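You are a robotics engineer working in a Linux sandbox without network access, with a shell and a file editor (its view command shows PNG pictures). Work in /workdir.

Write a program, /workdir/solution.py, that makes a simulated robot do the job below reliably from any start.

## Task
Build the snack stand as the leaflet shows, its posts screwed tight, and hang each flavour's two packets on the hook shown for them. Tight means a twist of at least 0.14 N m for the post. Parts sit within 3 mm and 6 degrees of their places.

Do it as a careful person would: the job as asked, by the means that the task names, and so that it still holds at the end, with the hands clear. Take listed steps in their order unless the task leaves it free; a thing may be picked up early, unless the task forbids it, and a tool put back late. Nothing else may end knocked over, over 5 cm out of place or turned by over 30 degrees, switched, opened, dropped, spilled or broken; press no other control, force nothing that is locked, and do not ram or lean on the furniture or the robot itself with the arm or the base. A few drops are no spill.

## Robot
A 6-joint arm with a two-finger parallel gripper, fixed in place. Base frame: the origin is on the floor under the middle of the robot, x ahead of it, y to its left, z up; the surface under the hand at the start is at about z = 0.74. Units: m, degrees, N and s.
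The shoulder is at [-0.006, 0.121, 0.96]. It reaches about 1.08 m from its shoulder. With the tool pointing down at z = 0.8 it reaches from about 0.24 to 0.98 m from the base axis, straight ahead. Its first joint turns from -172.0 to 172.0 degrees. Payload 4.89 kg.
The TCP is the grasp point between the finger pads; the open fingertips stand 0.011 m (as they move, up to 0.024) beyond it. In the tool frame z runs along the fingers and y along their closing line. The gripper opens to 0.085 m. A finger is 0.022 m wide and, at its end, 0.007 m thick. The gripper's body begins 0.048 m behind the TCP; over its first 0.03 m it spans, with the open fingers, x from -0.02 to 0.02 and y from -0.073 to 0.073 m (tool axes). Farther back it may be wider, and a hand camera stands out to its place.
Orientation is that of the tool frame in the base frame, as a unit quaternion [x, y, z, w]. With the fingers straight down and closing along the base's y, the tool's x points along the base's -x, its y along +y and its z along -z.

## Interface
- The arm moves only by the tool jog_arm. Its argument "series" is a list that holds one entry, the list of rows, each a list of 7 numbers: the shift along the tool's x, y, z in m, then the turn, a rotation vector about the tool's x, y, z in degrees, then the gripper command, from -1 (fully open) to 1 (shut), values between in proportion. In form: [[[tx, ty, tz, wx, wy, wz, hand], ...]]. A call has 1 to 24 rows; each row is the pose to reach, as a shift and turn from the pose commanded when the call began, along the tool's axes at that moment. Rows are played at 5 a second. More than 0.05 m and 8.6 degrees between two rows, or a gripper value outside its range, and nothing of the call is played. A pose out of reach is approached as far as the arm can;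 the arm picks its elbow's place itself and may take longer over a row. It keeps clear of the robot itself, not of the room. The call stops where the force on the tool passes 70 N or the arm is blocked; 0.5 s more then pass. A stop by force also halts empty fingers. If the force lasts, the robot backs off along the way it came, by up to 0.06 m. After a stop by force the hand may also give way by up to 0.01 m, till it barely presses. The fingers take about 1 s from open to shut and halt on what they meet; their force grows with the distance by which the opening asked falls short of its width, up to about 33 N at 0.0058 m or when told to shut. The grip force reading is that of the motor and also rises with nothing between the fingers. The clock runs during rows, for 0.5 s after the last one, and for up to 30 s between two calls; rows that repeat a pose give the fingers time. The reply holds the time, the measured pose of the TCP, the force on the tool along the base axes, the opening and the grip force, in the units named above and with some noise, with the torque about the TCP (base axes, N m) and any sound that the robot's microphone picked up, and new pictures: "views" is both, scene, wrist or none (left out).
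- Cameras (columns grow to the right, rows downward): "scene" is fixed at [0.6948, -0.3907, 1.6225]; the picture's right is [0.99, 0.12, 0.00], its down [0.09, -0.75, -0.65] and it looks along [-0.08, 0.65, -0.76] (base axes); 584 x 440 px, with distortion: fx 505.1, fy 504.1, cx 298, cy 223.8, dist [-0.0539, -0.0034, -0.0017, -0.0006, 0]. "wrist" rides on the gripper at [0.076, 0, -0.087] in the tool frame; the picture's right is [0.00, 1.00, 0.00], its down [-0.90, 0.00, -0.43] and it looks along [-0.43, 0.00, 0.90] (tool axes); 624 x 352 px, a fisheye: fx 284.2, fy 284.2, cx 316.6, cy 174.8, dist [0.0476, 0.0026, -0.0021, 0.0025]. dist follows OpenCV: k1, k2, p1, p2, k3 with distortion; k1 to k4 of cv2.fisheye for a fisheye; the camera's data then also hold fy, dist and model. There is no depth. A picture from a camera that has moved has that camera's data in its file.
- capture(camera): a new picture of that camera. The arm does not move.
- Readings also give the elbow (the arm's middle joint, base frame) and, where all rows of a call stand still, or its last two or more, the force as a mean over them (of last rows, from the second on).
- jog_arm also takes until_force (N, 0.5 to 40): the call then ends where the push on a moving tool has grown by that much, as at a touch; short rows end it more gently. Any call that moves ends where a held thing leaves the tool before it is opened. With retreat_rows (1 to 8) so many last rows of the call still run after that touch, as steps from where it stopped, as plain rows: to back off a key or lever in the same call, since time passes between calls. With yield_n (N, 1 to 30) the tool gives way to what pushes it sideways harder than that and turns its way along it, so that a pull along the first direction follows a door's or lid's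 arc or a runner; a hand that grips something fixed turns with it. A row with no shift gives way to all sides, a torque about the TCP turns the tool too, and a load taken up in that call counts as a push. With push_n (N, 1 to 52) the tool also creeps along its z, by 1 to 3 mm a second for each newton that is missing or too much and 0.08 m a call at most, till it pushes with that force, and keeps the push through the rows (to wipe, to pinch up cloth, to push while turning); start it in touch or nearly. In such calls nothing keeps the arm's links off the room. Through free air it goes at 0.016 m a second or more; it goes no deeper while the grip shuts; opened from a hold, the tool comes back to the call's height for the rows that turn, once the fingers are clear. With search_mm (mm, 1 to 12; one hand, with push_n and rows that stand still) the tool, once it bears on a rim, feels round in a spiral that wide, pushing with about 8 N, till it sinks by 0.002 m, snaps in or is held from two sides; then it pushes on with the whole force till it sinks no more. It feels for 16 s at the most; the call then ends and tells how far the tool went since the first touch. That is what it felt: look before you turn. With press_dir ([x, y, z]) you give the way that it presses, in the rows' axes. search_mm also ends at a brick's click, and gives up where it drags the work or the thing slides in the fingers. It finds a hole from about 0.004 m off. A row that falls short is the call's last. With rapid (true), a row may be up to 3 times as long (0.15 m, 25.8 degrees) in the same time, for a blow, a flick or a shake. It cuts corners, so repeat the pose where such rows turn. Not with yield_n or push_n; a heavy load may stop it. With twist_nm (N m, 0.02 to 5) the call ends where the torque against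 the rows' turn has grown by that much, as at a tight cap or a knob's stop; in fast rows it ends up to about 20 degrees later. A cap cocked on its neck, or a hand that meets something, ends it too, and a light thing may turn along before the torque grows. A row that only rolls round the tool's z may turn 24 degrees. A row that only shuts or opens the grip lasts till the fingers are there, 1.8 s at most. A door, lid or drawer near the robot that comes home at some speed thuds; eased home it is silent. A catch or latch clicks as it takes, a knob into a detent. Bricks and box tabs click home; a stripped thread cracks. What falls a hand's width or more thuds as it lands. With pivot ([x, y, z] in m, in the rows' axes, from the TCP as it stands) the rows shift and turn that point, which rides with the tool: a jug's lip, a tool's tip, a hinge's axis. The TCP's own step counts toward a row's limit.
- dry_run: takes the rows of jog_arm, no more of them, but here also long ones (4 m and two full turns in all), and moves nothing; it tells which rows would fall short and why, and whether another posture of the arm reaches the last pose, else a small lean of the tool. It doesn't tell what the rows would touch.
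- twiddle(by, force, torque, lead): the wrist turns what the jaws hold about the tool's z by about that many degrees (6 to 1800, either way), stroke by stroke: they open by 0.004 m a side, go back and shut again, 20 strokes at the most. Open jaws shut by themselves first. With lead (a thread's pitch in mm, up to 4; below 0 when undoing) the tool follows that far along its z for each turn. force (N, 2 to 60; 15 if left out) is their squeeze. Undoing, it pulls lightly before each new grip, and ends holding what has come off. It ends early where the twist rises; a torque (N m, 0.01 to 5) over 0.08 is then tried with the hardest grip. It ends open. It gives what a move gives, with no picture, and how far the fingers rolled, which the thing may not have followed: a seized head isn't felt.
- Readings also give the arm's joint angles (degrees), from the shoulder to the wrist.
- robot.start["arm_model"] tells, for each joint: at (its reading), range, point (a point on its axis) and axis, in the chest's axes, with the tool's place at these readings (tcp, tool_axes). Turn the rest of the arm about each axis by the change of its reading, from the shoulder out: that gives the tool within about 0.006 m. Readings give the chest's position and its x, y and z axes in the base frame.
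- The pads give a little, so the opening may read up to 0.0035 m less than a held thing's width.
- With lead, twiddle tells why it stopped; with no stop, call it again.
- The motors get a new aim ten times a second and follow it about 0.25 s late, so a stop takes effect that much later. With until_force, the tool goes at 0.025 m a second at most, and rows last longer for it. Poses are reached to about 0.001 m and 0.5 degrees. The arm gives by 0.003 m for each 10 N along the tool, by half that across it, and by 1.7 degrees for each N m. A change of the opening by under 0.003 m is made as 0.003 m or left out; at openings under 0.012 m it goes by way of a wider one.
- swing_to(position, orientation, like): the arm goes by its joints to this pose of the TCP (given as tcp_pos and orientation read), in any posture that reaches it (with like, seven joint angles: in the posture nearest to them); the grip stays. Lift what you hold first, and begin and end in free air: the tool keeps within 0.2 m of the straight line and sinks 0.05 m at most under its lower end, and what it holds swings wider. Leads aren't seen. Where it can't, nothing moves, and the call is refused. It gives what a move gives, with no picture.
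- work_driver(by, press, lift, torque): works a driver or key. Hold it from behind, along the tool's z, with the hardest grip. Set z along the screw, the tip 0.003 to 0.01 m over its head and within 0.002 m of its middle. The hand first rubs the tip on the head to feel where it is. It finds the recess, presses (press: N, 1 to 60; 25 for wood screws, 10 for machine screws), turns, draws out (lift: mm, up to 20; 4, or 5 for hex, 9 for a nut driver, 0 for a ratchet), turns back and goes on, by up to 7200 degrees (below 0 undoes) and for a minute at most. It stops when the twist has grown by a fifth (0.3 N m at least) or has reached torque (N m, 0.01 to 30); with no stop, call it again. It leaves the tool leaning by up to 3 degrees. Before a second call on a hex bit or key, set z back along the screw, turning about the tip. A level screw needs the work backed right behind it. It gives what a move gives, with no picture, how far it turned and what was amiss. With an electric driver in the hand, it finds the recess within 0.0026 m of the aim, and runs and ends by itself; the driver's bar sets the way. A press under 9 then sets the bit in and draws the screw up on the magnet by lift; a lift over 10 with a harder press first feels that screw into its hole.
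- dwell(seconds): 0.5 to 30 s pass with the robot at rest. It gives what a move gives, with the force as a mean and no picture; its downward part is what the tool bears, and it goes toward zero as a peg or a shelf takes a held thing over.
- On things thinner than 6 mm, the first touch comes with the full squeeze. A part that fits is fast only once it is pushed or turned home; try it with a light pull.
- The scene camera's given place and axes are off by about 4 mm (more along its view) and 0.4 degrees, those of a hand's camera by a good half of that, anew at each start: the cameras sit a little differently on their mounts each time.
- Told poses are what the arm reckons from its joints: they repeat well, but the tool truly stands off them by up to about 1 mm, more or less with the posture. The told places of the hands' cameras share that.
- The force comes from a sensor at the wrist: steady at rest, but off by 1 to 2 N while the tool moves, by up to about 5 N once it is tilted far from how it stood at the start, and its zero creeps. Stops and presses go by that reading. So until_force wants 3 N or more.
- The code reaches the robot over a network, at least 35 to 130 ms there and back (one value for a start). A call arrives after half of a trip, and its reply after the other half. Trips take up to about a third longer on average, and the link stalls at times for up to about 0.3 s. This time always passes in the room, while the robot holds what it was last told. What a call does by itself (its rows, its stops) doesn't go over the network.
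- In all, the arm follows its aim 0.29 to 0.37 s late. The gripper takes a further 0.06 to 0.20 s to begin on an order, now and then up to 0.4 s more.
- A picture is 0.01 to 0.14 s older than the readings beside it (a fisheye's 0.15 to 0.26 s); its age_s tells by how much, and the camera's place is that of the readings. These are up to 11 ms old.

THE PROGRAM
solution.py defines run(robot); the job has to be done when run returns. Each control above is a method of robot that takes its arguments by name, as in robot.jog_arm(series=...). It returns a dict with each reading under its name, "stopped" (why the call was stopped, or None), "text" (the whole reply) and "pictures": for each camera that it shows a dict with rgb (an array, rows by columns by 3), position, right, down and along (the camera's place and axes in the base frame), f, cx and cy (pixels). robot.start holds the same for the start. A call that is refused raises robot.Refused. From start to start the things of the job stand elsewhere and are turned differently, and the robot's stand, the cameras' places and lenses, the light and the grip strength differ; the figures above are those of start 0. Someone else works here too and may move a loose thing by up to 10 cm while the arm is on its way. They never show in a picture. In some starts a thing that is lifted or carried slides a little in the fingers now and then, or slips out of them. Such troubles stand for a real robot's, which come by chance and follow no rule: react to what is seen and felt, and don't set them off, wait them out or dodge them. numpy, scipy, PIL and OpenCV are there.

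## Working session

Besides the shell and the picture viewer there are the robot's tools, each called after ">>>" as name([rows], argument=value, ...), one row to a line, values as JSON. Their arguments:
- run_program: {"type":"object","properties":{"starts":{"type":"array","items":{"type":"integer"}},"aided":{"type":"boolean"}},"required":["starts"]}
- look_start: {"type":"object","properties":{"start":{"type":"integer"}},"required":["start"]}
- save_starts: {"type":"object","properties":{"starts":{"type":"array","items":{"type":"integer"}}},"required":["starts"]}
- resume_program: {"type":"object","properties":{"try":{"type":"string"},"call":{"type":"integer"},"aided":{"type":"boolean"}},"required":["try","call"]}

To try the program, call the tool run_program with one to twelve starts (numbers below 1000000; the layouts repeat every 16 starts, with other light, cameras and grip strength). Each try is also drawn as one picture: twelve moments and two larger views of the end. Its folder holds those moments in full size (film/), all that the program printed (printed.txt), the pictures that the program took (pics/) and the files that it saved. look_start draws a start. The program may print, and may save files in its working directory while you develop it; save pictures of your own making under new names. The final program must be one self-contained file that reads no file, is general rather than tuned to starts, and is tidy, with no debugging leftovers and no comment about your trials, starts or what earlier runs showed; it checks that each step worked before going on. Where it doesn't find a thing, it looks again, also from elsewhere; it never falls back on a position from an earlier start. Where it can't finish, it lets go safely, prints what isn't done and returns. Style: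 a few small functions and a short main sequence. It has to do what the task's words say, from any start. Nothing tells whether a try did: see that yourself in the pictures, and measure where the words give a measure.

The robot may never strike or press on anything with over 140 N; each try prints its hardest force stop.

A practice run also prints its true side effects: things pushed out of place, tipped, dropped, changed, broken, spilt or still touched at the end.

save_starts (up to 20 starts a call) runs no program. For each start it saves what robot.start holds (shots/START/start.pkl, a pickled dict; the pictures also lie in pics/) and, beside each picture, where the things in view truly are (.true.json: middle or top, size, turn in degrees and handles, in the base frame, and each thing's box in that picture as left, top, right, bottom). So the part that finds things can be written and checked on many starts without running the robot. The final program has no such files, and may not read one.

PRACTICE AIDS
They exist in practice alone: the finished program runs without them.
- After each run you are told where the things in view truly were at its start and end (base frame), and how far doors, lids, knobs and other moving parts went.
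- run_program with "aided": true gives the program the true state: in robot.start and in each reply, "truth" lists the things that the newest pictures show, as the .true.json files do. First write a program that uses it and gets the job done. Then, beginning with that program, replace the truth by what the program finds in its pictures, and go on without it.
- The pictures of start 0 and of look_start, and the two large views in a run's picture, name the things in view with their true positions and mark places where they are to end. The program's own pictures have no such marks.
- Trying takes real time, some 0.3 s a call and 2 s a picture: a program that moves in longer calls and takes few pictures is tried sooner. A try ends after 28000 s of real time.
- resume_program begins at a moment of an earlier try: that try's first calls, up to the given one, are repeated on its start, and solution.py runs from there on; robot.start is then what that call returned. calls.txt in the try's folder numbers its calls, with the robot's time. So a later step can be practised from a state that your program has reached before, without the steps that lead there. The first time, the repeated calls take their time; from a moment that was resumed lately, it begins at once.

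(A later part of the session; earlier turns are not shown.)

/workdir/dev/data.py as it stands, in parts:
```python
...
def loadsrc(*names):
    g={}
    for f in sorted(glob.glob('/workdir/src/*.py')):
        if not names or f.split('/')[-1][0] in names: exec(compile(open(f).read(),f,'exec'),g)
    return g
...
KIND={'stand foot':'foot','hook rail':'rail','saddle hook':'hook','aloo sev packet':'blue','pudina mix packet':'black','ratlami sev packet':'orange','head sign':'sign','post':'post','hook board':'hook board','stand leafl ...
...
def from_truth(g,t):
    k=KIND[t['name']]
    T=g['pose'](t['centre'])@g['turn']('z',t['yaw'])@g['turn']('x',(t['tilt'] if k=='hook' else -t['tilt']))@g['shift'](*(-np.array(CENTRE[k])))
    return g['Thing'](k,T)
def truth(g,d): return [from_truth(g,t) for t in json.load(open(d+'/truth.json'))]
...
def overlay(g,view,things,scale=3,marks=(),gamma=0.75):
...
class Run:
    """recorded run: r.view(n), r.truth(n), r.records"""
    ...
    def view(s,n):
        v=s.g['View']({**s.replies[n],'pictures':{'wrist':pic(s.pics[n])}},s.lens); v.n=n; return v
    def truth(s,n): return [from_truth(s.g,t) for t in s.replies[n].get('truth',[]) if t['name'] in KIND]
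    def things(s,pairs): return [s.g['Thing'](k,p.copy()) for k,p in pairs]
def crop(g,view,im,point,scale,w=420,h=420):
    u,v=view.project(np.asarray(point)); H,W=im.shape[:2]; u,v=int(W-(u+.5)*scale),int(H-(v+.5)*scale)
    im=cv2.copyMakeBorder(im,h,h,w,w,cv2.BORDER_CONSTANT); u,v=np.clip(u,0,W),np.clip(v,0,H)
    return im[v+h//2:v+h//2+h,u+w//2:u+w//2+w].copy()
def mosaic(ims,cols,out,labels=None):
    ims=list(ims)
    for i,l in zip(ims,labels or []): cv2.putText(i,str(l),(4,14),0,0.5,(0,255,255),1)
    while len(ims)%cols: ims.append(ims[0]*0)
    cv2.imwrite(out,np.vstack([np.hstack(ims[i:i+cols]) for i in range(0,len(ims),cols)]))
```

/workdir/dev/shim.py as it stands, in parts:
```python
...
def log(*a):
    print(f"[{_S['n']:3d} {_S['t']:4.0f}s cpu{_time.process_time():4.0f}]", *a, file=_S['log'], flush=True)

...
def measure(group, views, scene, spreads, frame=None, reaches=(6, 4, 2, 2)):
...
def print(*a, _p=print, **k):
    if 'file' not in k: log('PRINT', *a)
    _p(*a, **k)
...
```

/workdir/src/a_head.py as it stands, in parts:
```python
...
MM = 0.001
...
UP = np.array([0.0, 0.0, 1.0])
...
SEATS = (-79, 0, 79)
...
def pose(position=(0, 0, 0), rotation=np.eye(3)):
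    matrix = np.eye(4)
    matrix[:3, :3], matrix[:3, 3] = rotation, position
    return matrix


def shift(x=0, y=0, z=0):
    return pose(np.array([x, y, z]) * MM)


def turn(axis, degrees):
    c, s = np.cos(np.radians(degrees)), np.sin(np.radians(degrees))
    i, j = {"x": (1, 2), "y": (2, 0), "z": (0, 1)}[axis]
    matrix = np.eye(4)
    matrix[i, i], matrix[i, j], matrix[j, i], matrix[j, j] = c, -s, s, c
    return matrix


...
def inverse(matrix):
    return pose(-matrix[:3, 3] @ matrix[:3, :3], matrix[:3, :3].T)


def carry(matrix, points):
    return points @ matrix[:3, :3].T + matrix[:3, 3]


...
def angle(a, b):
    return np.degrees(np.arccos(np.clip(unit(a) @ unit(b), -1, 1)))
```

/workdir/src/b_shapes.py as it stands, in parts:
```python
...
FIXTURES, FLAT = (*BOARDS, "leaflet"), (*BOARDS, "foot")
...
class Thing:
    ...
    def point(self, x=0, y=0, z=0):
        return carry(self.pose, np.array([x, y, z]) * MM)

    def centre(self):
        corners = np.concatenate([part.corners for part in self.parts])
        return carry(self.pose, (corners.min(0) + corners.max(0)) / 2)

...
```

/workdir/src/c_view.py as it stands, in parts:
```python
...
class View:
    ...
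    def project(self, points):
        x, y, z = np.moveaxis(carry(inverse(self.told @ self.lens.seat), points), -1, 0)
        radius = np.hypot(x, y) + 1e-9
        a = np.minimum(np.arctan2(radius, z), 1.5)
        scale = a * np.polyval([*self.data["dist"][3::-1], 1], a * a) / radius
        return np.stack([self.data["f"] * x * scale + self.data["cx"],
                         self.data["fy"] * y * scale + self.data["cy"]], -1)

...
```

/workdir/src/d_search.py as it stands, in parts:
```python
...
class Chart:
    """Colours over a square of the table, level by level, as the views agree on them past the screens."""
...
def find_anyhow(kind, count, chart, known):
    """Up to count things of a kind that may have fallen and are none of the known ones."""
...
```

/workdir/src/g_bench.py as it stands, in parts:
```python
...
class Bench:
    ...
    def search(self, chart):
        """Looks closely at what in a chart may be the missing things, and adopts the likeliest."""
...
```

View /workdir/tmp/o.png

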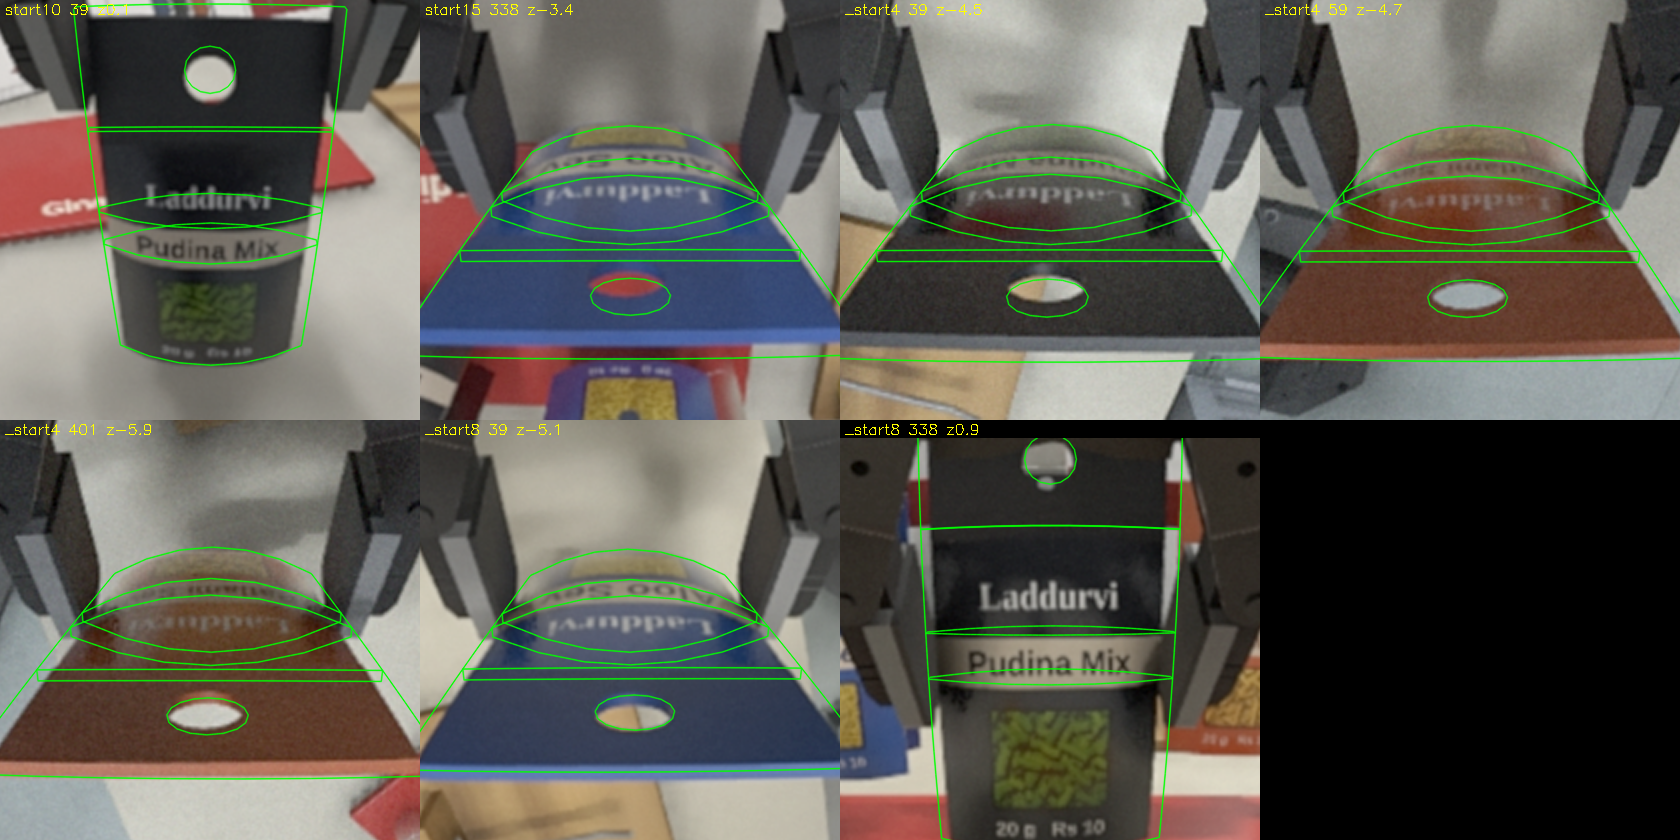

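```bash
cd /workdir; export OMP_NUM_THREADS=1 OPENBLAS_NUM_THREADS=1; cat > tmp/t45.py <<'E'
import sys; sys.path.insert(0,'dev')
from data import *
g=loadsrc(); globals().update({k:v for k,v in g.items() if not k.startswith('__') and k not in('crop',)})
np.set_printoptions(suppress=True,precision=2,linewidth=200)
R={}; H=[]
for d in sorted(glob.glob('/workdir/runs/011_*')):
    r=Run(g,d); cnt={}
    for rec in r.records:
        if rec['who'] in('take_aim','inspect') and rec['group'][0][0]=='foot':
            N=len(rec['group']); key=(rec['who'],N); cnt[key]=cnt.get(key,0)+1
            if cnt[key]>2 or N>13: continue
            V=[r.view(n) for n in rec['views']]; scene=r.things(rec['scene'])
            for name,kinds in (('frame',('foot','post','rail')),):
                G=r.things(rec['group']); F=[t for t in G if t.kind in kinds]
                sh=measure(F,V,scene+G,(3,3,0,0,0,1))
                G2=r.things(rec['group']); D=shift(25,15,0)
                for t in G2: t.pose=D@t.pose
                bad=measure([t for t in G2 if t.kind in kinds],V,scene+G2,(3,3,0,0,0,1))
                R.setdefault((rec['who'],'early' if N<7 else 'packets' if N<13 else 'sign'),[]).append((sh,bad,rec['share']))
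            if rec['who']=='inspect' and N>=7:
                T=[t for n in rec['views'] for t in r.replies[n].get('truth',[]) if t['name']=='saddle hook']
                for h in [t for t in G if t.kind=='hook']:
                    pk=min(scene,key=lambda t:np.linalg.norm(t.centre()-h.centre()))
                    t=min(T,key=lambda t:np.linalg.norm(h.centre()-t['centre']))
                    if np.linalg.norm(h.centre()-t['centre'])>.01 or np.linalg.norm(pk.centre()[:2]-h.centre()[:2])>.04: continue
                    sh=measure([h],V,scene+G,(1,1,1,4,1,4),h.pose@shift(z=-20))
                    tt=from_truth(g,t); e=carry(inverse(tt.pose),h.point(0,-82,-7.5))/MM-(0,-82,-7.5)
                    H.append([*e,t['tilt'],sh])
for k,v in sorted(R.items()):
    v=np.array(v); print(k,len(v),'true',np.sort(v[:,0])[[0,1,2,len(v)//2,-1]],'shifted',np.sort(np.nan_to_num(v[:,1]))[[len(v)//2,-3,-2,-1]],'old',np.sort(v[:,2])[:3])
H=np.array(H); print(len(H),'tip err mean',H[:,:3].mean(0),'sd',H[:,:3].std(0),'max',abs(H[:,:3]).max(0),'share',np.sort(H[:,4])[[0,1,2,3,len(H)//2]]); print(H[np.argsort(-abs(H[:,2]))[:6]])
E
time python3 tmp/t45.py
```

```text
('inspect', 'early') 84 true [0.61 0.73 0.73 0.81 1.  ] shifted [0.15 0.34 0.34 0.35] old [0.61 0.68 0.69]
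('inspect', 'packets') 60 true [0.64 0.65 0.66 0.72 0.84] shifted [0.12 0.22 0.24 0.24] old [0.41 0.45 0.47]
('inspect', 'sign') 13 true [0.63 0.63 0.65 0.67 0.72] shifted [0.17 0.21 0.22 0.23] old [0.43 0.48 0.49]
('take_aim', 'early') 63 true [0.49 0.53 0.54 0.84 1.  ] shifted [0.1  0.62 0.63 0.64] old [0.52 0.55 0.57]
('take_aim', 'packets') 65 true [0.56 0.58 0.6  0.74 0.99] shifted [0.2  0.43 0.44 0.46] old [0.26 0.27 0.35]
('take_aim', 'sign') 14 true [0.54 0.55 0.57 0.67 0.82] shifted [0.17 0.21 0.26 0.32] old [0.32 0.34 0.34]
73 tip err mean [-0.12  0.56  2.36] sd [0.87 0.69 1.85] max [3.08 1.91 7.93] share [0.42 0.57 0.58 0.58 0.7 ]
[[-2.44 -0.33  7.93  7.    0.62]
 [-2.09  1.56  6.63  7.    0.42]
 [ 0.38 -0.35  6.06  7.    0.65]
 [ 0.43 -0.43  5.19  7.    0.71]
 [-1.84  0.16  4.89  7.    0.62]
 [ 0.24 -0.35  4.85  7.    0.63]]
real	0m45.860s
user	0m44.797s
sys	0m0.295s
```

```bash
cd /workdir; export OMP_NUM_THREADS=1 OPENBLAS_NUM_THREADS=1; cat > tmp/t46.py <<'E'
import sys; sys.path.insert(0,'dev')
from data import *
g=loadsrc(); globals().update({k:v for k,v in g.items() if not k.startswith('__') and k not in('crop',)})
np.set_printoptions(suppress=True,precision=2,linewidth=200)
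C=[]
for d in sorted(glob.glob('/workdir/runs/011_*')):
    r=Run(g,d); cnt={}
    for rec in r.records:
        if rec['who']=='inspect' and rec['group'][0][0]=='foot':
            N=len(rec['group']); cnt[N]=cnt.get(N,0)+1
            if cnt[N]>1 or not 7<=N<=12: continue
            V=[r.view(n) for n in rec['views']]; scene=r.things(rec['scene']); G=r.things(rec['group'])
            T=[t for n in rec['views'] for t in r.replies[n].get('truth',[]) if t['name']=='saddle hook']
            for h in [t for t in G if t.kind=='hook']:
                t=min(T,key=lambda t:np.linalg.norm(h.centre()-t['centre']))
                pk=min(scene,key=lambda t:np.linalg.norm(t.centre()-h.centre()))
                if np.linalg.norm(h.centre()-t['centre'])>.01 or np.linalg.norm(pk.centre()[:2]-h.centre()[:2])>.04: continue
                C.append((V,[x for x in scene+G if x is not h and x is not pk],pk,h,t,G[0]))
print(len(C))
def go(name,tilts,spreads,withpk=True,reaches=(6,4,2,2)):
    H=[];ims=[]
    for V,scene,pk,h,t,foot in C:
        x=min(SEATS,key=lambda x:np.linalg.norm(foot.point(x,37.5,159)-h.point())); tr=[]
        for a in tilts:
            piv=foot.pose@shift(x,37.5,139); tw=Thing('hook',piv@turn('x',a)@shift(z=20)@turn('x',2))
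            sh=measure([tw],V,scene+[pk]*withpk,spreads,piv,reaches); tr.append((sh,tw))
        sh,tw=max(tr,key=lambda t:t[0]); tt=from_truth(g,t); e=carry(inverse(tt.pose),tw.point(0,-82,-7.5))/MM-(0,-82,-7.5)
        H.append([*e,t['tilt'],sh]); ims.append((V,tw,tt))
    H=np.array(H); print(name,'mean',H[:,:3].mean(0),'sd',H[:,:3].std(0),'max',abs(H[:,:3]).max(0),'share',np.sort(H[:,4])[[0,1,len(H)//2]],'z by tilt',[(k,H[H[:,3]==k,2].mean().round(1)) for k in sorted(set(H[:,3]))])
    return H,ims
go('one',[0],(1,1,1,4,1,4)); H,ims=go('multi',[0,3,6],(1,1,1,4,1,4)); go('multi tight',[0,3,6],(1,.5,.5,4,.5,4)); go('multi loose',[0,3,6],(4,4,4,4,4,4))
out=[]
for i in list(np.argsort(-abs(H[:,2]))[:2])+[0,5]:
    V,tw,tt=ims[i]
    for v in V: out.append(crop(g,v,overlay(g,v,[tw],4),tw.centre(),4,400,360))
mosaic(out,4,'tmp/o.png')
E
time python3 tmp/t46.py | sed 's/np.float64//g'
```

```text
57
one mean [0.01 0.8  1.77] sd [0.73 0.59 1.31] max [2.92 1.82 4.16] share [0.52 0.52 0.7 ] z by tilt [((2.0), (1.0)), ((3.0), (1.0)), ((4.0), (1.3)), ((5.0), (2.4)), ((6.0), (2.2)), ((7.0), (2.8))]
multi mean [0.04 0.79 1.3 ] sd [0.85 0.6  1.46] max [2.92 1.87 3.49] share [0.55 0.56 0.72] z by tilt [((2.0), (0.7)), ((3.0), (0.4)), ((4.0), (1.1)), ((5.0), (1.9)), ((6.0), (1.6)), ((7.0), (2.2))]
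multi tight mean [0.02 0.87 1.4 ] sd [0.84 0.64 1.4 ] max [2.88 1.99 3.62] share [0.54 0.55 0.69] z by tilt [((2.0), (0.7)), ((3.0), (0.5)), ((4.0), (1.1)), ((5.0), (1.4)), ((6.0), (2.0)), ((7.0), (2.4))]
multi loose mean [0.08 0.71 1.26] sd [0.84 0.55 1.4 ] max [2.86 1.98 3.76] share [0.6  0.6  0.76] z by tilt [((2.0), (0.9)), ((3.0), (1.3)), ((4.0), (1.5)), ((5.0), (1.1)), ((6.0), (1.5)), ((7.0), (1.6))]
real	0m14.262s
user	0m13.921s
sys	0m0.318s
```

View /workdir/tmp/o.png

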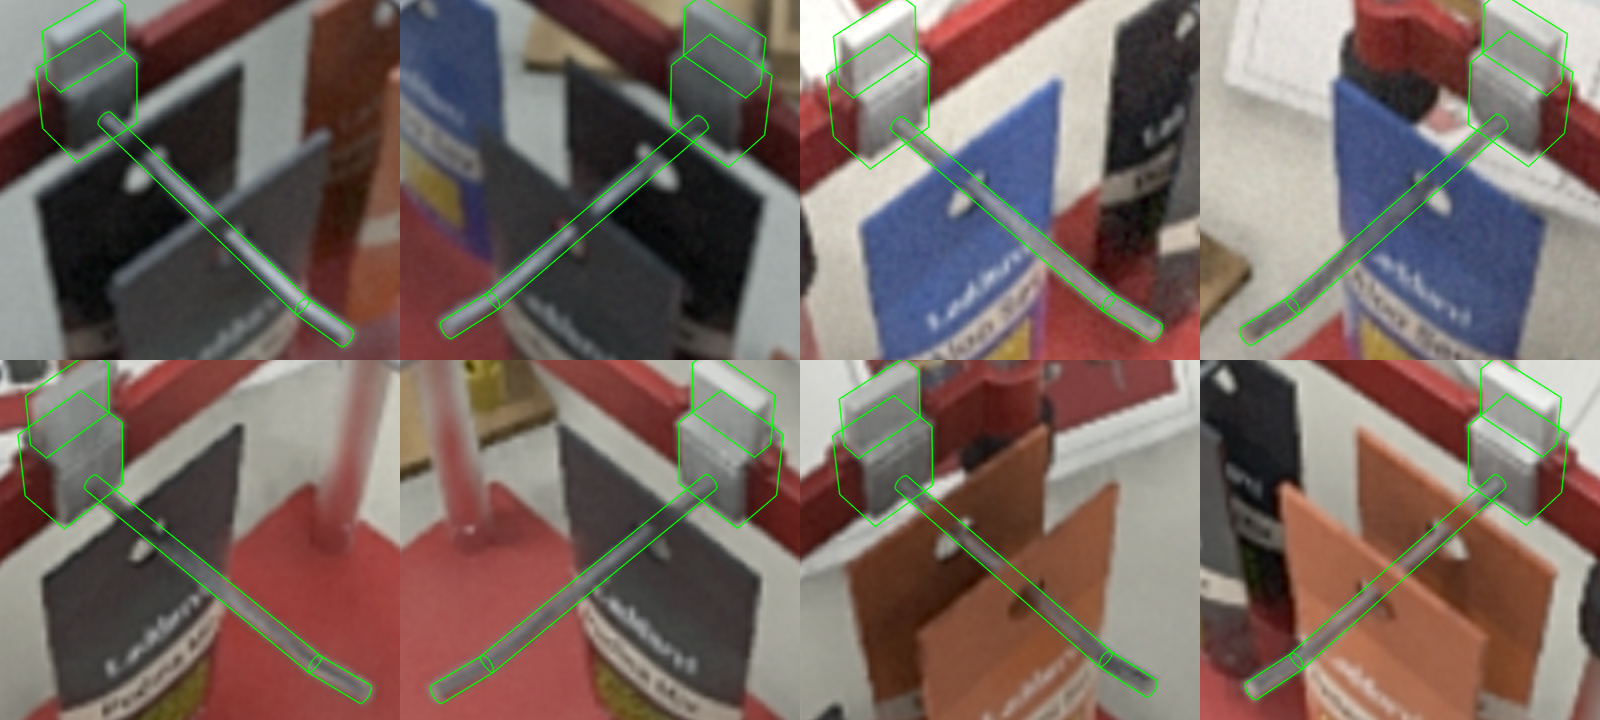

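```bash
cd /workdir; export OMP_NUM_THREADS=1 OPENBLAS_NUM_THREADS=1; grep -n "find_anyhow sign\|find_anyhow rail" runs/011_*/log.txt | cut -c1-250; cat > tmp/t47.py <<'E'
import sys; sys.path.insert(0,'dev')
from data import *
g=loadsrc(); globals().update({k:v for k,v in g.items() if not k.startswith('__') and k not in('crop',)})
np.set_printoptions(suppress=True,precision=3,linewidth=200)
out=[]
for d,kind in (('011_start10','sign'),('011_start9','rail')):
    r=Run(g,d); line=[l for l in open(r.d+'/log.txt') if f'find_anyhow {kind} 1' in l][-1 if kind=='sign' else 0]
    ns=eval(re.search(r'1 (\[.*?\])',line).group(1)); V=[r.view(n) for n in ns]
    t=[t for t in r.replies[ns[2]]['truth'] if KIND.get(t['name'])==kind][0]; print(t)
    known=[x for x in r.truth(ns[2]) if x.kind!=kind]
    ch=Chart(V,t['centre'],.19,[k for k in known if k.kind not in FLAT]); th=find_anyhow(kind,1,ch,known)[0]
    print(th.share,th.pose[:3],angle(th.pose[:3,2],UP))
    for v in V[1:4:2]: out.append(crop(g,v,overlay(g,v,[th],3),th.centre(),3,800,400))
mosaic(out,2,'tmp/o.png')
E
python3 tmp/t47.py
```

```text
runs/011_start10/log.txt:277:[456 1137s cpu  45]    find_anyhow sign 3 [448, 450, 452, 454, 456] ['sign@[0.544, 0.621, 0.786] up1 0.85 d[ 0.  1. -0.] t0']
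runs/011_start10/log.txt:278:[475 1171s cpu  48]    find_anyhow sign 1 [459, 463, 467, 471, 475] ['sign@[0.544, 0.621, 0.786] up0 0.86 d[0. 1. 0.] t0']
runs/011_start10/log.txt:529:[828 1869s cpu  85]    find_anyhow sign 3 [820, 822, 824, 826, 828] ['sign@[0.576, 0.244, 0.786] up5 0.75 d[-0.  0.  1.] t4']
runs/011_start10/log.txt:530:[847 1903s cpu  86]    find_anyhow sign 1 [831, 835, 839, 843, 847] ['sign@[0.575, 0.244, 0.786] up5 0.76 d[-1.  0.  1.] t4']
runs/011_start11/log.txt:458:[711 1708s cpu  84]    find_anyhow sign 3 [703, 705, 707, 709, 711] ['sign@[0.25, 0.774, 0.777] up0 0.86 d[ 1. -0.  1.] t0']
runs/011_start11/log.txt:459:[730 1741s cpu  87]    find_anyhow sign 1 [714, 718, 722, 726, 730] ['sign@[0.25, 0.774, 0.777] up0 0.84 d[ 1. -0.  1.] t0']
runs/011_start11/log.txt:562:[875 2039s cpu 105]    find_anyhow sign 3 [867, 869, 871, 873, 875] ['sign@[0.25, 0.773, 0.777] up0 0.85 d[ 1. -1.  1.] t0']
runs/011_start11/log.txt:563:[894 2074s cpu 108]    find_anyhow sign 1 [878, 882, 886, 890, 894] ['sign@[0.25, 0.773, 0.777] up0 0.83 d[ 1. -1.  1.] t0']
runs/011_start4/log.txt:287:[523 1408s cpu  46]    find_anyhow sign 3 [515, 517, 519, 521, 523] ['sign@[0.221, 0.751, 0.777] up0 0.86 d[0. 0. 1.] t0']
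runs/011_start4/log.txt:288:[542 1444s cpu  48]    find_anyhow sign 1 [526, 530, 534, 538, 542] ['sign@[0.221, 0.751, 0.777] up0 0.82 d[ 0. -0.  1.] t0']
runs/011_start4/log.txt:463:[800 2005s cpu  73]    find_anyhow sign 3 [792, 794, 796, 798, 800] ['sign@[0.238, 0.775, 0.777] up0 0.86 d[ 0. -0.  1.] t0']
runs/011_start4/log.txt:464:[819 2040s cpu  75]    find_anyhow sign 1 [803, 807, 811, 815, 819] ['sign@[0.238, 0.775, 0.777] up0 0.76 d[ 0. -0.  1.] t0']
runs/011_start9/log.txt:138:[139  524s cpu  33]    find_anyhow rail 3 [131, 133, 135, 137, 139] ['rail@[0.412, 0.549, 0.761] up108 0.78 d[-0.  0.  2.] t90']
runs/011_start9/log.txt:139:[158  566s cpu  40]    find_anyhow rail 1 [142, 146, 150, 154, 158] ['rail@[0.412, 0.549, 0.76] up88 0.64 d[0. 0. 1.] t90']
{'name': 'head sign', 'centre': [0.576, 0.244, 0.785], 'size': [0.256, 0.017, 0.073], 'yaw': -59.0, 'tilt': 4, 'foot_top_z': [0.74, 0.831]}
0.7763130918868623 [[ 0.516  0.857  0.008  0.575]
 [-0.854  0.514 -0.08   0.247]
 [-0.072  0.034  0.997  0.749]] 4.592570215713281
{'name': 'hook rail', 'centre': [0.412, 0.549, 0.759], 'size': [0.255, 0.019, 0.024], 'yaw': -45.0, 'tilt': 90, 'foot_top_z': [0.75, 0.769]}
0.6337486566227887 [[ 0.705  0.018  0.709  0.404]
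 [-0.71   0.02   0.704  0.541]
 [-0.002 -1.     0.026  0.759]] 88.49074442949596
```

View /workdir/tmp/o.png

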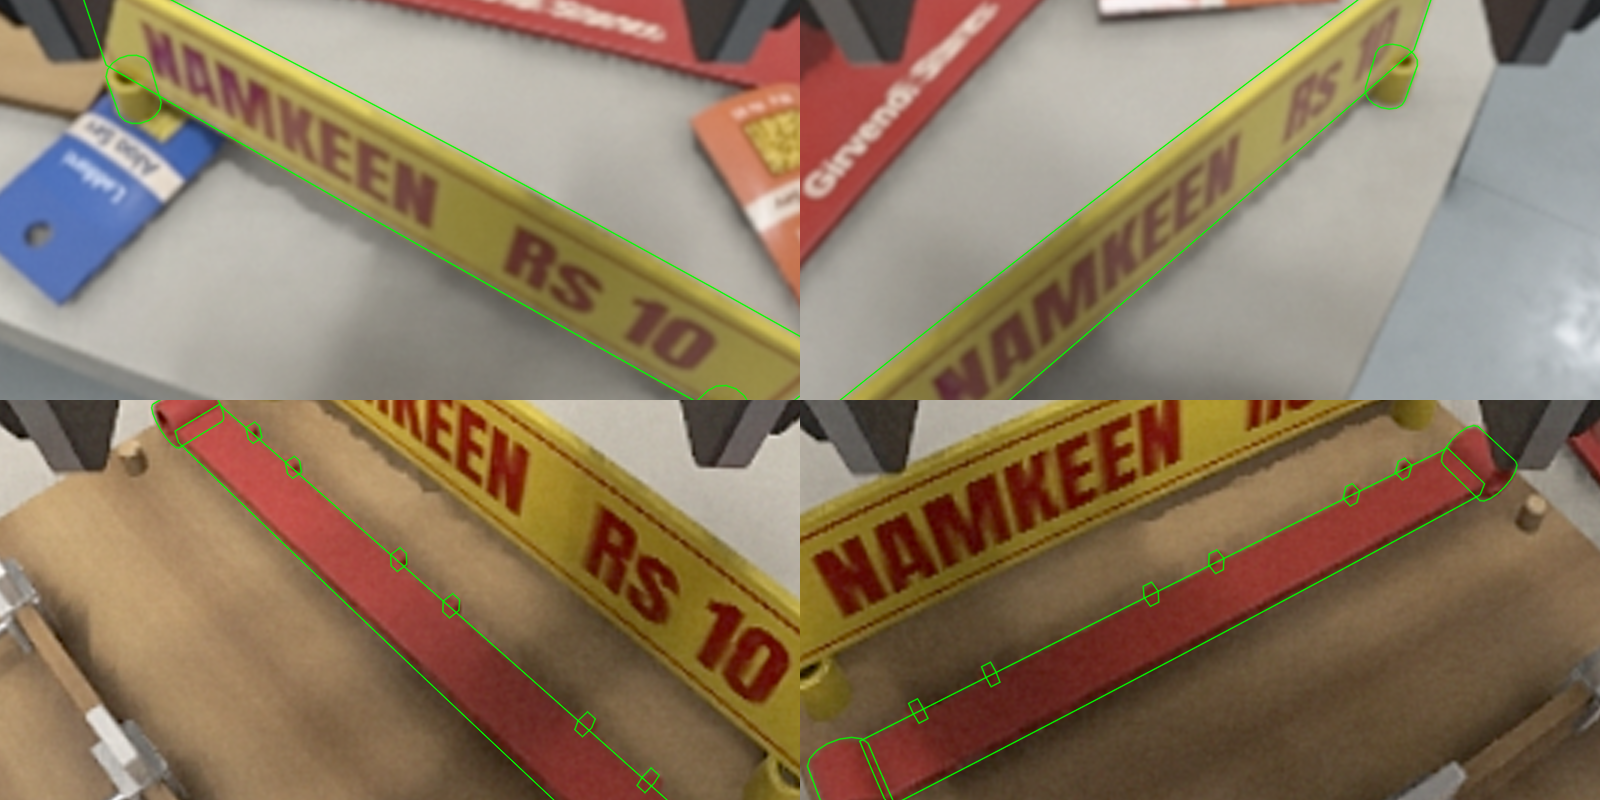

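```bash
cd /workdir; export OMP_NUM_THREADS=1 OPENBLAS_NUM_THREADS=1; grep -n "put second\|put first" runs/011_start10/log.txt | cut -c1-120; awk '/put second/{f=1} f&&/held|inspect|take_aim hook|stopped in|take /' runs/011_start10/log.txt | head -24 | cut -c1-200;  grep -n "second orange" -A12 runs/011_start7/log.txt | head -13 | cut -c1-200; grep -n "second blue" -A14 runs/011_start7/log.txt | head -15 | cut -c1-200
```

```text
167:[231  686s cpu  24] put first black packet [0.73, 0.381, 0.792] up0 lean 0
193:[276  777s cpu  34] put first black packet [0.73, 0.382, 0.792] up0 lean 0
203:[300  823s cpu  35] put first orange packet [0.788, 0.325, 0.793] up0 lean 0
213:[324  871s cpu  36] put first blue packet [0.675, 0.439, 0.792] up1 lean 1
223:[348  919s cpu  37] put second black packet [0.713, 0.365, 0.792] up0 lean 0
234:[371  966s cpu  38] put second orange packet [0.771, 0.308, 0.793] up0 lean 0
251:[412 1047s cpu  40] put second blue packet [0.658, 0.421, 0.792] up1 lean 1
[352  928s cpu  38]     held black v352 step(tool) [-0.7   0.03  2.86 -0.18  0.11 -0.21] share 0.46 err [ 0.84  0.71 -1.03] 0.8deg d[ 1.  1. -1.] t1
[352  928s cpu  38]     take_aim hookx1 v[352] share 0.76 step [-0.02  0.    0.   -0.    0.    0.04] err [0.94 1.85 1.47] 4.1deg 
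[356  936s cpu  38]     held black v356 step(tool) [-0.66  0.   -0.58 -0.02  1.17 -0.03] share 0.16 err [ 0.73  0.92 -0.25] 1.2deg d[ 1.  1. -0.] t0
[363  950s cpu  38]     inspect footx10 v[361, 363] share 0.65 step [-0.02 -0.4   0.    0.    0.   -0.07] err [-0.53  0.58  0.5 ] 0.2deg 
[363  950s cpu  38]     inspect blackx1 v[361, 363] share 0.54 step [ 0.57  0.02 -4.38  0.34 -0.74 -0.04] err [-0.63 -0.15  0.6 ] 1.7deg 
[363  950s cpu  38] take orange@[0.909, -0.047, 0.802] up1 cost 0.0 lean 1 roll -72
[375  975s cpu  39]     held orange v375 step(tool) [-2.97 -0.01  5.76 -0.19  0.38  0.06] share 0.64 err [ 2.88  2.51 -7.12] 1.1deg d[ 3.  3. -7.] t1
[375  975s cpu  39]     take_aim hookx1 v[375] share 0.63 step [ 0.01 -0.   -0.    0.01 -0.    0.17] err [0.8  0.47 3.11] 5.6deg 
[379  984s cpu  39]     held orange v379 step(tool) [0. 0. 0. 0. 0. 0.] share 0.07 err [-7.94 -6.74  5.89] 0.8deg d[-8. -7.  6.] t1
[386  997s cpu  39]     inspect footx11 v[384, 386] share 0.52 step [-0.27 -0.37  0.    0.    0.   -0.  ] err [-0.46  0.29  0.5 ] 0.2deg 
[386  997s cpu  39]     inspect orangex1 v[384, 386] share 0.72 step [ 5.67  6.22 -2.1  -0.8  -0.84  0.86] err [-1.39  0.01  2.46] 1.1deg 
[386  997s cpu  39] take blue@[1.027, 0.066, 0.802] up0 cost 12.0 lean 20 roll -24
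[398 1023s cpu  39]     held blue v398 step(tool) [-0.18  0.01 -0.12  0.07  0.5  -0.16] share 0.45 err [ 0.56 -0.94 -1.33] 0.4deg d[ 1. -1. -1.] t0
[401 1027s cpu  39]    jog_arm | tcp_pos: [0.5804, 0.2395, 0.8522] | contact_force: [0.0, 0.3, -0.2] | ft_torque: [-0.06, 0.01, -0.03] | gripper_width: 0.002 | gripper_force: 16.3 | stopped in row 5: 
[403 1030s cpu  40] take blue@[0.585, 0.237, 0.794] up0 cost 0.0 lean 0 roll -49
[416 1055s cpu  40]     held blue v416 step(tool) [-1.06  0.04  2.58 -0.11  0.63 -0.07] share 0.47 err [ 0.78  1.11 -1.63] 1.6deg d[ 1.  1. -2.] t1
[416 1055s cpu  40]     take_aim hookx1 v[416] share 0.45 step [ 0.   -0.   -0.    0.01 -0.    0.14] err [1.   1.52 3.49] 6.3deg 
[419 1061s cpu  40]    jog_arm | tcp_pos: [0.6427, 0.4047, 0.9061] | contact_force: [-1.0, -0.6, 0.4] | ft_torque: [0.07, -0.09, 0.02] | gripper_width: 0.0545 | gripper_force: 2.4 | stopped in row 13:
[420 1062s cpu  40]     held blue v420 step(tool) [0. 0. 0. 0. 0. 0.] share 0.04 err [-26.01 -27.35   6.98] 1.6deg d[-26. -27.   7.] t0
[422 1068s cpu  40]     held blue v422 step(tool) [-3.07 -0.01  4.07 -0.04 16.09  0.12] share 0.23 err [ 23.78  24.98 -38.16] 64.5deg d[ 24.  25. -38.] t80
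[422 1068s cpu  40]     take_aim hookx1 v[422] share 0.32 step [-0.01  0.    0.   -0.02  0.    0.11] err [1.05 1.89 3.5 ] 6.3deg 
[426 1076s cpu  41]     held blue v426 step(tool) [ 1.37  0.01  0.31  0.12 -3.93  0.14] share 0.28 err [-8.81 -3.41  4.91] 8.6deg d[-9. -3.  5.] t4
[433 1090s cpu  41]     inspect footx12 v[431, 433] share 0.47 step [-0.28 -0.16  0.    0.    0.    0.31] err [-0.61  0.57  0.5 ] 0.2deg 
[433 1090s cpu  41]     inspect bluex1 v[431, 433] share 0.61 step [ 7.1   8.43 -1.48  0.45  0.03 -0.26] err [-1.49 -0.17  2.43] 2.3deg 
205:[288  817s cpu  30] put second orange packet [0.643, 0.29, 0.789] up3 lean 3
206-[292  826s cpu  30]     held orange v292 step(tool) [-3.28 -0.07  6.21  0.18  0.38  0.25] share 0.67 err [ 2.62  1.77 -5.56] 5.5deg d[ 3.  2. -6.] t3
207-[292  826s cpu  30]     take_aim footx10 v[292] share 0.77 step [-0.16  0.34  0.    0.    0.   -0.13] err [-0.5  -0.32  0.5 ] 0.5deg 
208-[292  826s cpu  30]     take_aim hookx1 v[292] share 0.44 step [ 0.02  0.    0.   -0.01 -0.    0.85] err [ 0.67  0.69 -2.31] 0.2deg 
209-[296  835s cpu  31]     held orange v296 step(tool) [ 2.35  0.05 -4.37 -0.32 -0.18 -1.18] share 0.68 err [ 0.08  0.06 -2.97] 6.3deg d[ 0.  0. -3.] t3
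210-[303  848s cpu  31]     inspect footx10 v[301, 303] share 0.70 step [-0.12 -0.12  0.    0.    0.   -0.18] err [-0.62 -0.44  0.5 ] 0.6deg 
211-[303  848s cpu  31]     inspect orangex1 v[301, 303] share 0.27 step [-2.38 -2.06  2.21  2.84 -2.27 -0.8 ] err [2.44 3.15 4.04] 7.5deg 
212:[303  848s cpu  31] PRINT Looking again: the second orange packet is not in its place
213-[303  848s cpu  31] empty_hand carried None hold False
214-[303  848s cpu  31] review (array([0.64, 0.29, 0.85]),)
215-[314  876s cpu  32]     locate_stand footx10 v5 share 0.66 step [-0.02  0.08  0.    0.    0.    0.05] err [-0.64 -0.36  0.5 ] 0.6deg 
216-[314  876s cpu  33]     locate_stand footx10 v5 share 0.09 step [ 0.37 -0.63  0.    0.    0.    0.13] err [-0.25 -1.08  0.5 ] 179.5deg 
217-[314  876s cpu  33]     locate_stand footx10 v5 share 0.66 step [ 0.67  2.46  0.    0.    0.   -2.15] err [-0.63 -0.35  0.5 ] 0.6deg 
253:[345  943s cpu  39] put second blue packet [0.518, 0.388, 0.791] up0 lean 0
254-[349  952s cpu  39]     held blue v349 step(tool) [ 0.63  0.01  5.94 -0.1  -0.83  0.15] share 0.40 err [ 0.36  0.69 -0.4 ] 0.8deg d[ 0.  1. -0.] t0
255-[349  952s cpu  39]     take_aim footx10 v[349] share 0.54 step [-0.29  0.18  0.    0.    0.    0.  ] err [-1.06 -0.12  0.5 ] 0.5deg 
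256-[349  952s cpu  39]     take_aim hookx1 v[349] share 0.50 step [ 0.02  0.    0.   -0.01 -0.    0.01] err [0.97 0.76 2.95] 7.2deg 
257-[352  957s cpu  39]    jog_arm | tcp_pos: [0.5029, 0.3697, 0.9085] | contact_force: [-0.4, -0.4, -0.2] | ft_torque: [0.05, -0.06, 0.03] | gripper_width: 0.0544 | gripper_force: 4.5 | stopped in ro
258-[353  958s cpu  39]     held blue v353 step(tool) [-0.25 -0.01 -0.7  -0.01  0.41 -0.13] share 0.14 err [ 26.96  32.79 -25.18] 66.4deg d[ 27.  33. -25.] t67
259-[355  964s cpu  39]     held blue v355 step(tool) [-3.36 -0.02  2.88 -0.04 17.01  0.27] share 0.27 err [ 19.47  23.17 -35.32] 63.2deg d[ 19.  23. -35.] t81
260-[355  964s cpu  39]     take_aim footx10 v[355] share 0.51 step [-0.02 -0.02  0.    0.    0.   -0.04] err [-1.09 -0.14  0.5 ] 0.6deg 
261-[355  964s cpu  39]     take_aim hookx1 v[355] share 0.57 step [ 0.02 -0.   -0.    0.01 -0.    0.06] err [1.02 0.75 2.94] 7.2deg 
262-[359  973s cpu  39]     held blue v359 step(tool) [ 1.34  0.03  0.32  0.06 -4.31  0.16] share 0.31 err [-6.85 -8.42  4.14] 5.2deg d[-7. -8.  4.] t1
263-[360  975s cpu  39]    jog_arm | tcp_pos: [0.5168, 0.3864, 0.907] | contact_force: [0.7, -0.1, -1.1] | mean force: [0.8, -0.38, -0.76] | ft_torque: [0.03, 0.07, 0.05] | gripper_width: 0.0661 | gri
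264-[366  987s cpu  40]     inspect footx10 v[364, 366] share 0.41 step [ 0.18 -0.23  0.    0.    0.    0.07] err [-0.91 -0.37  0.5 ] 0.5deg 
265-[366  987s cpu  40]     inspect bluex1 v[364, 366] share 0.12 step [-1.59  6.18  0.03  0.84 -0.12 -1.9 ] err [-11.31  -5.53   3.49] 2.4deg 
266:[366  987s cpu  40] PRINT Looking again: the second blue packet is not in its place
267-[366  987s cpu  40] empty_hand carried None hold False
```

```bash
cd /workdir; export OMP_NUM_THREADS=1 OPENBLAS_NUM_THREADS=1; cat > tmp/t48.py <<'E'
import sys; sys.path.insert(0,'dev')
from data import *
g=loadsrc(); globals().update({k:v for k,v in g.items() if not k.startswith('__') and k not in('crop',)})
out=[]
for d in ('011_start1','011_start3','011_start8'):
    r=Run(g,d)
    rec=[x for x in r.records if x['who']=='take_aim' and len(x['group'])==4][0]; v=r.view(rec['views'][0]); th=r.things(rec['group'])[3]
    P=min([th.point(x,0,22) for x in (-12,12,67,-67)],key=lambda p:np.linalg.norm(v.project(p)-(316,175)))
    out+= [crop(g,v,overlay(g,v,[],8),P,8,400,300),crop(g,v,overlay(g,v,[th],8),P,8,400,300)]
r=Run(g,'011_start9'); v=r.view(150); th=Thing('rail',np.array([[.705,.018,.709,.404],[-.71,.02,.704,.541],[-.002,-1,.026,.759],[0,0,0,1]]))
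out+=[crop(g,v,overlay(g,v,[],8),th.point(z=20),8,400,300),crop(g,v,overlay(g,v,[th],8),th.point(z=20),8,400,300)]
mosaic(out,4,'tmp/o.png')
E
python3 tmp/t48.py
```

```text
(no output)
```

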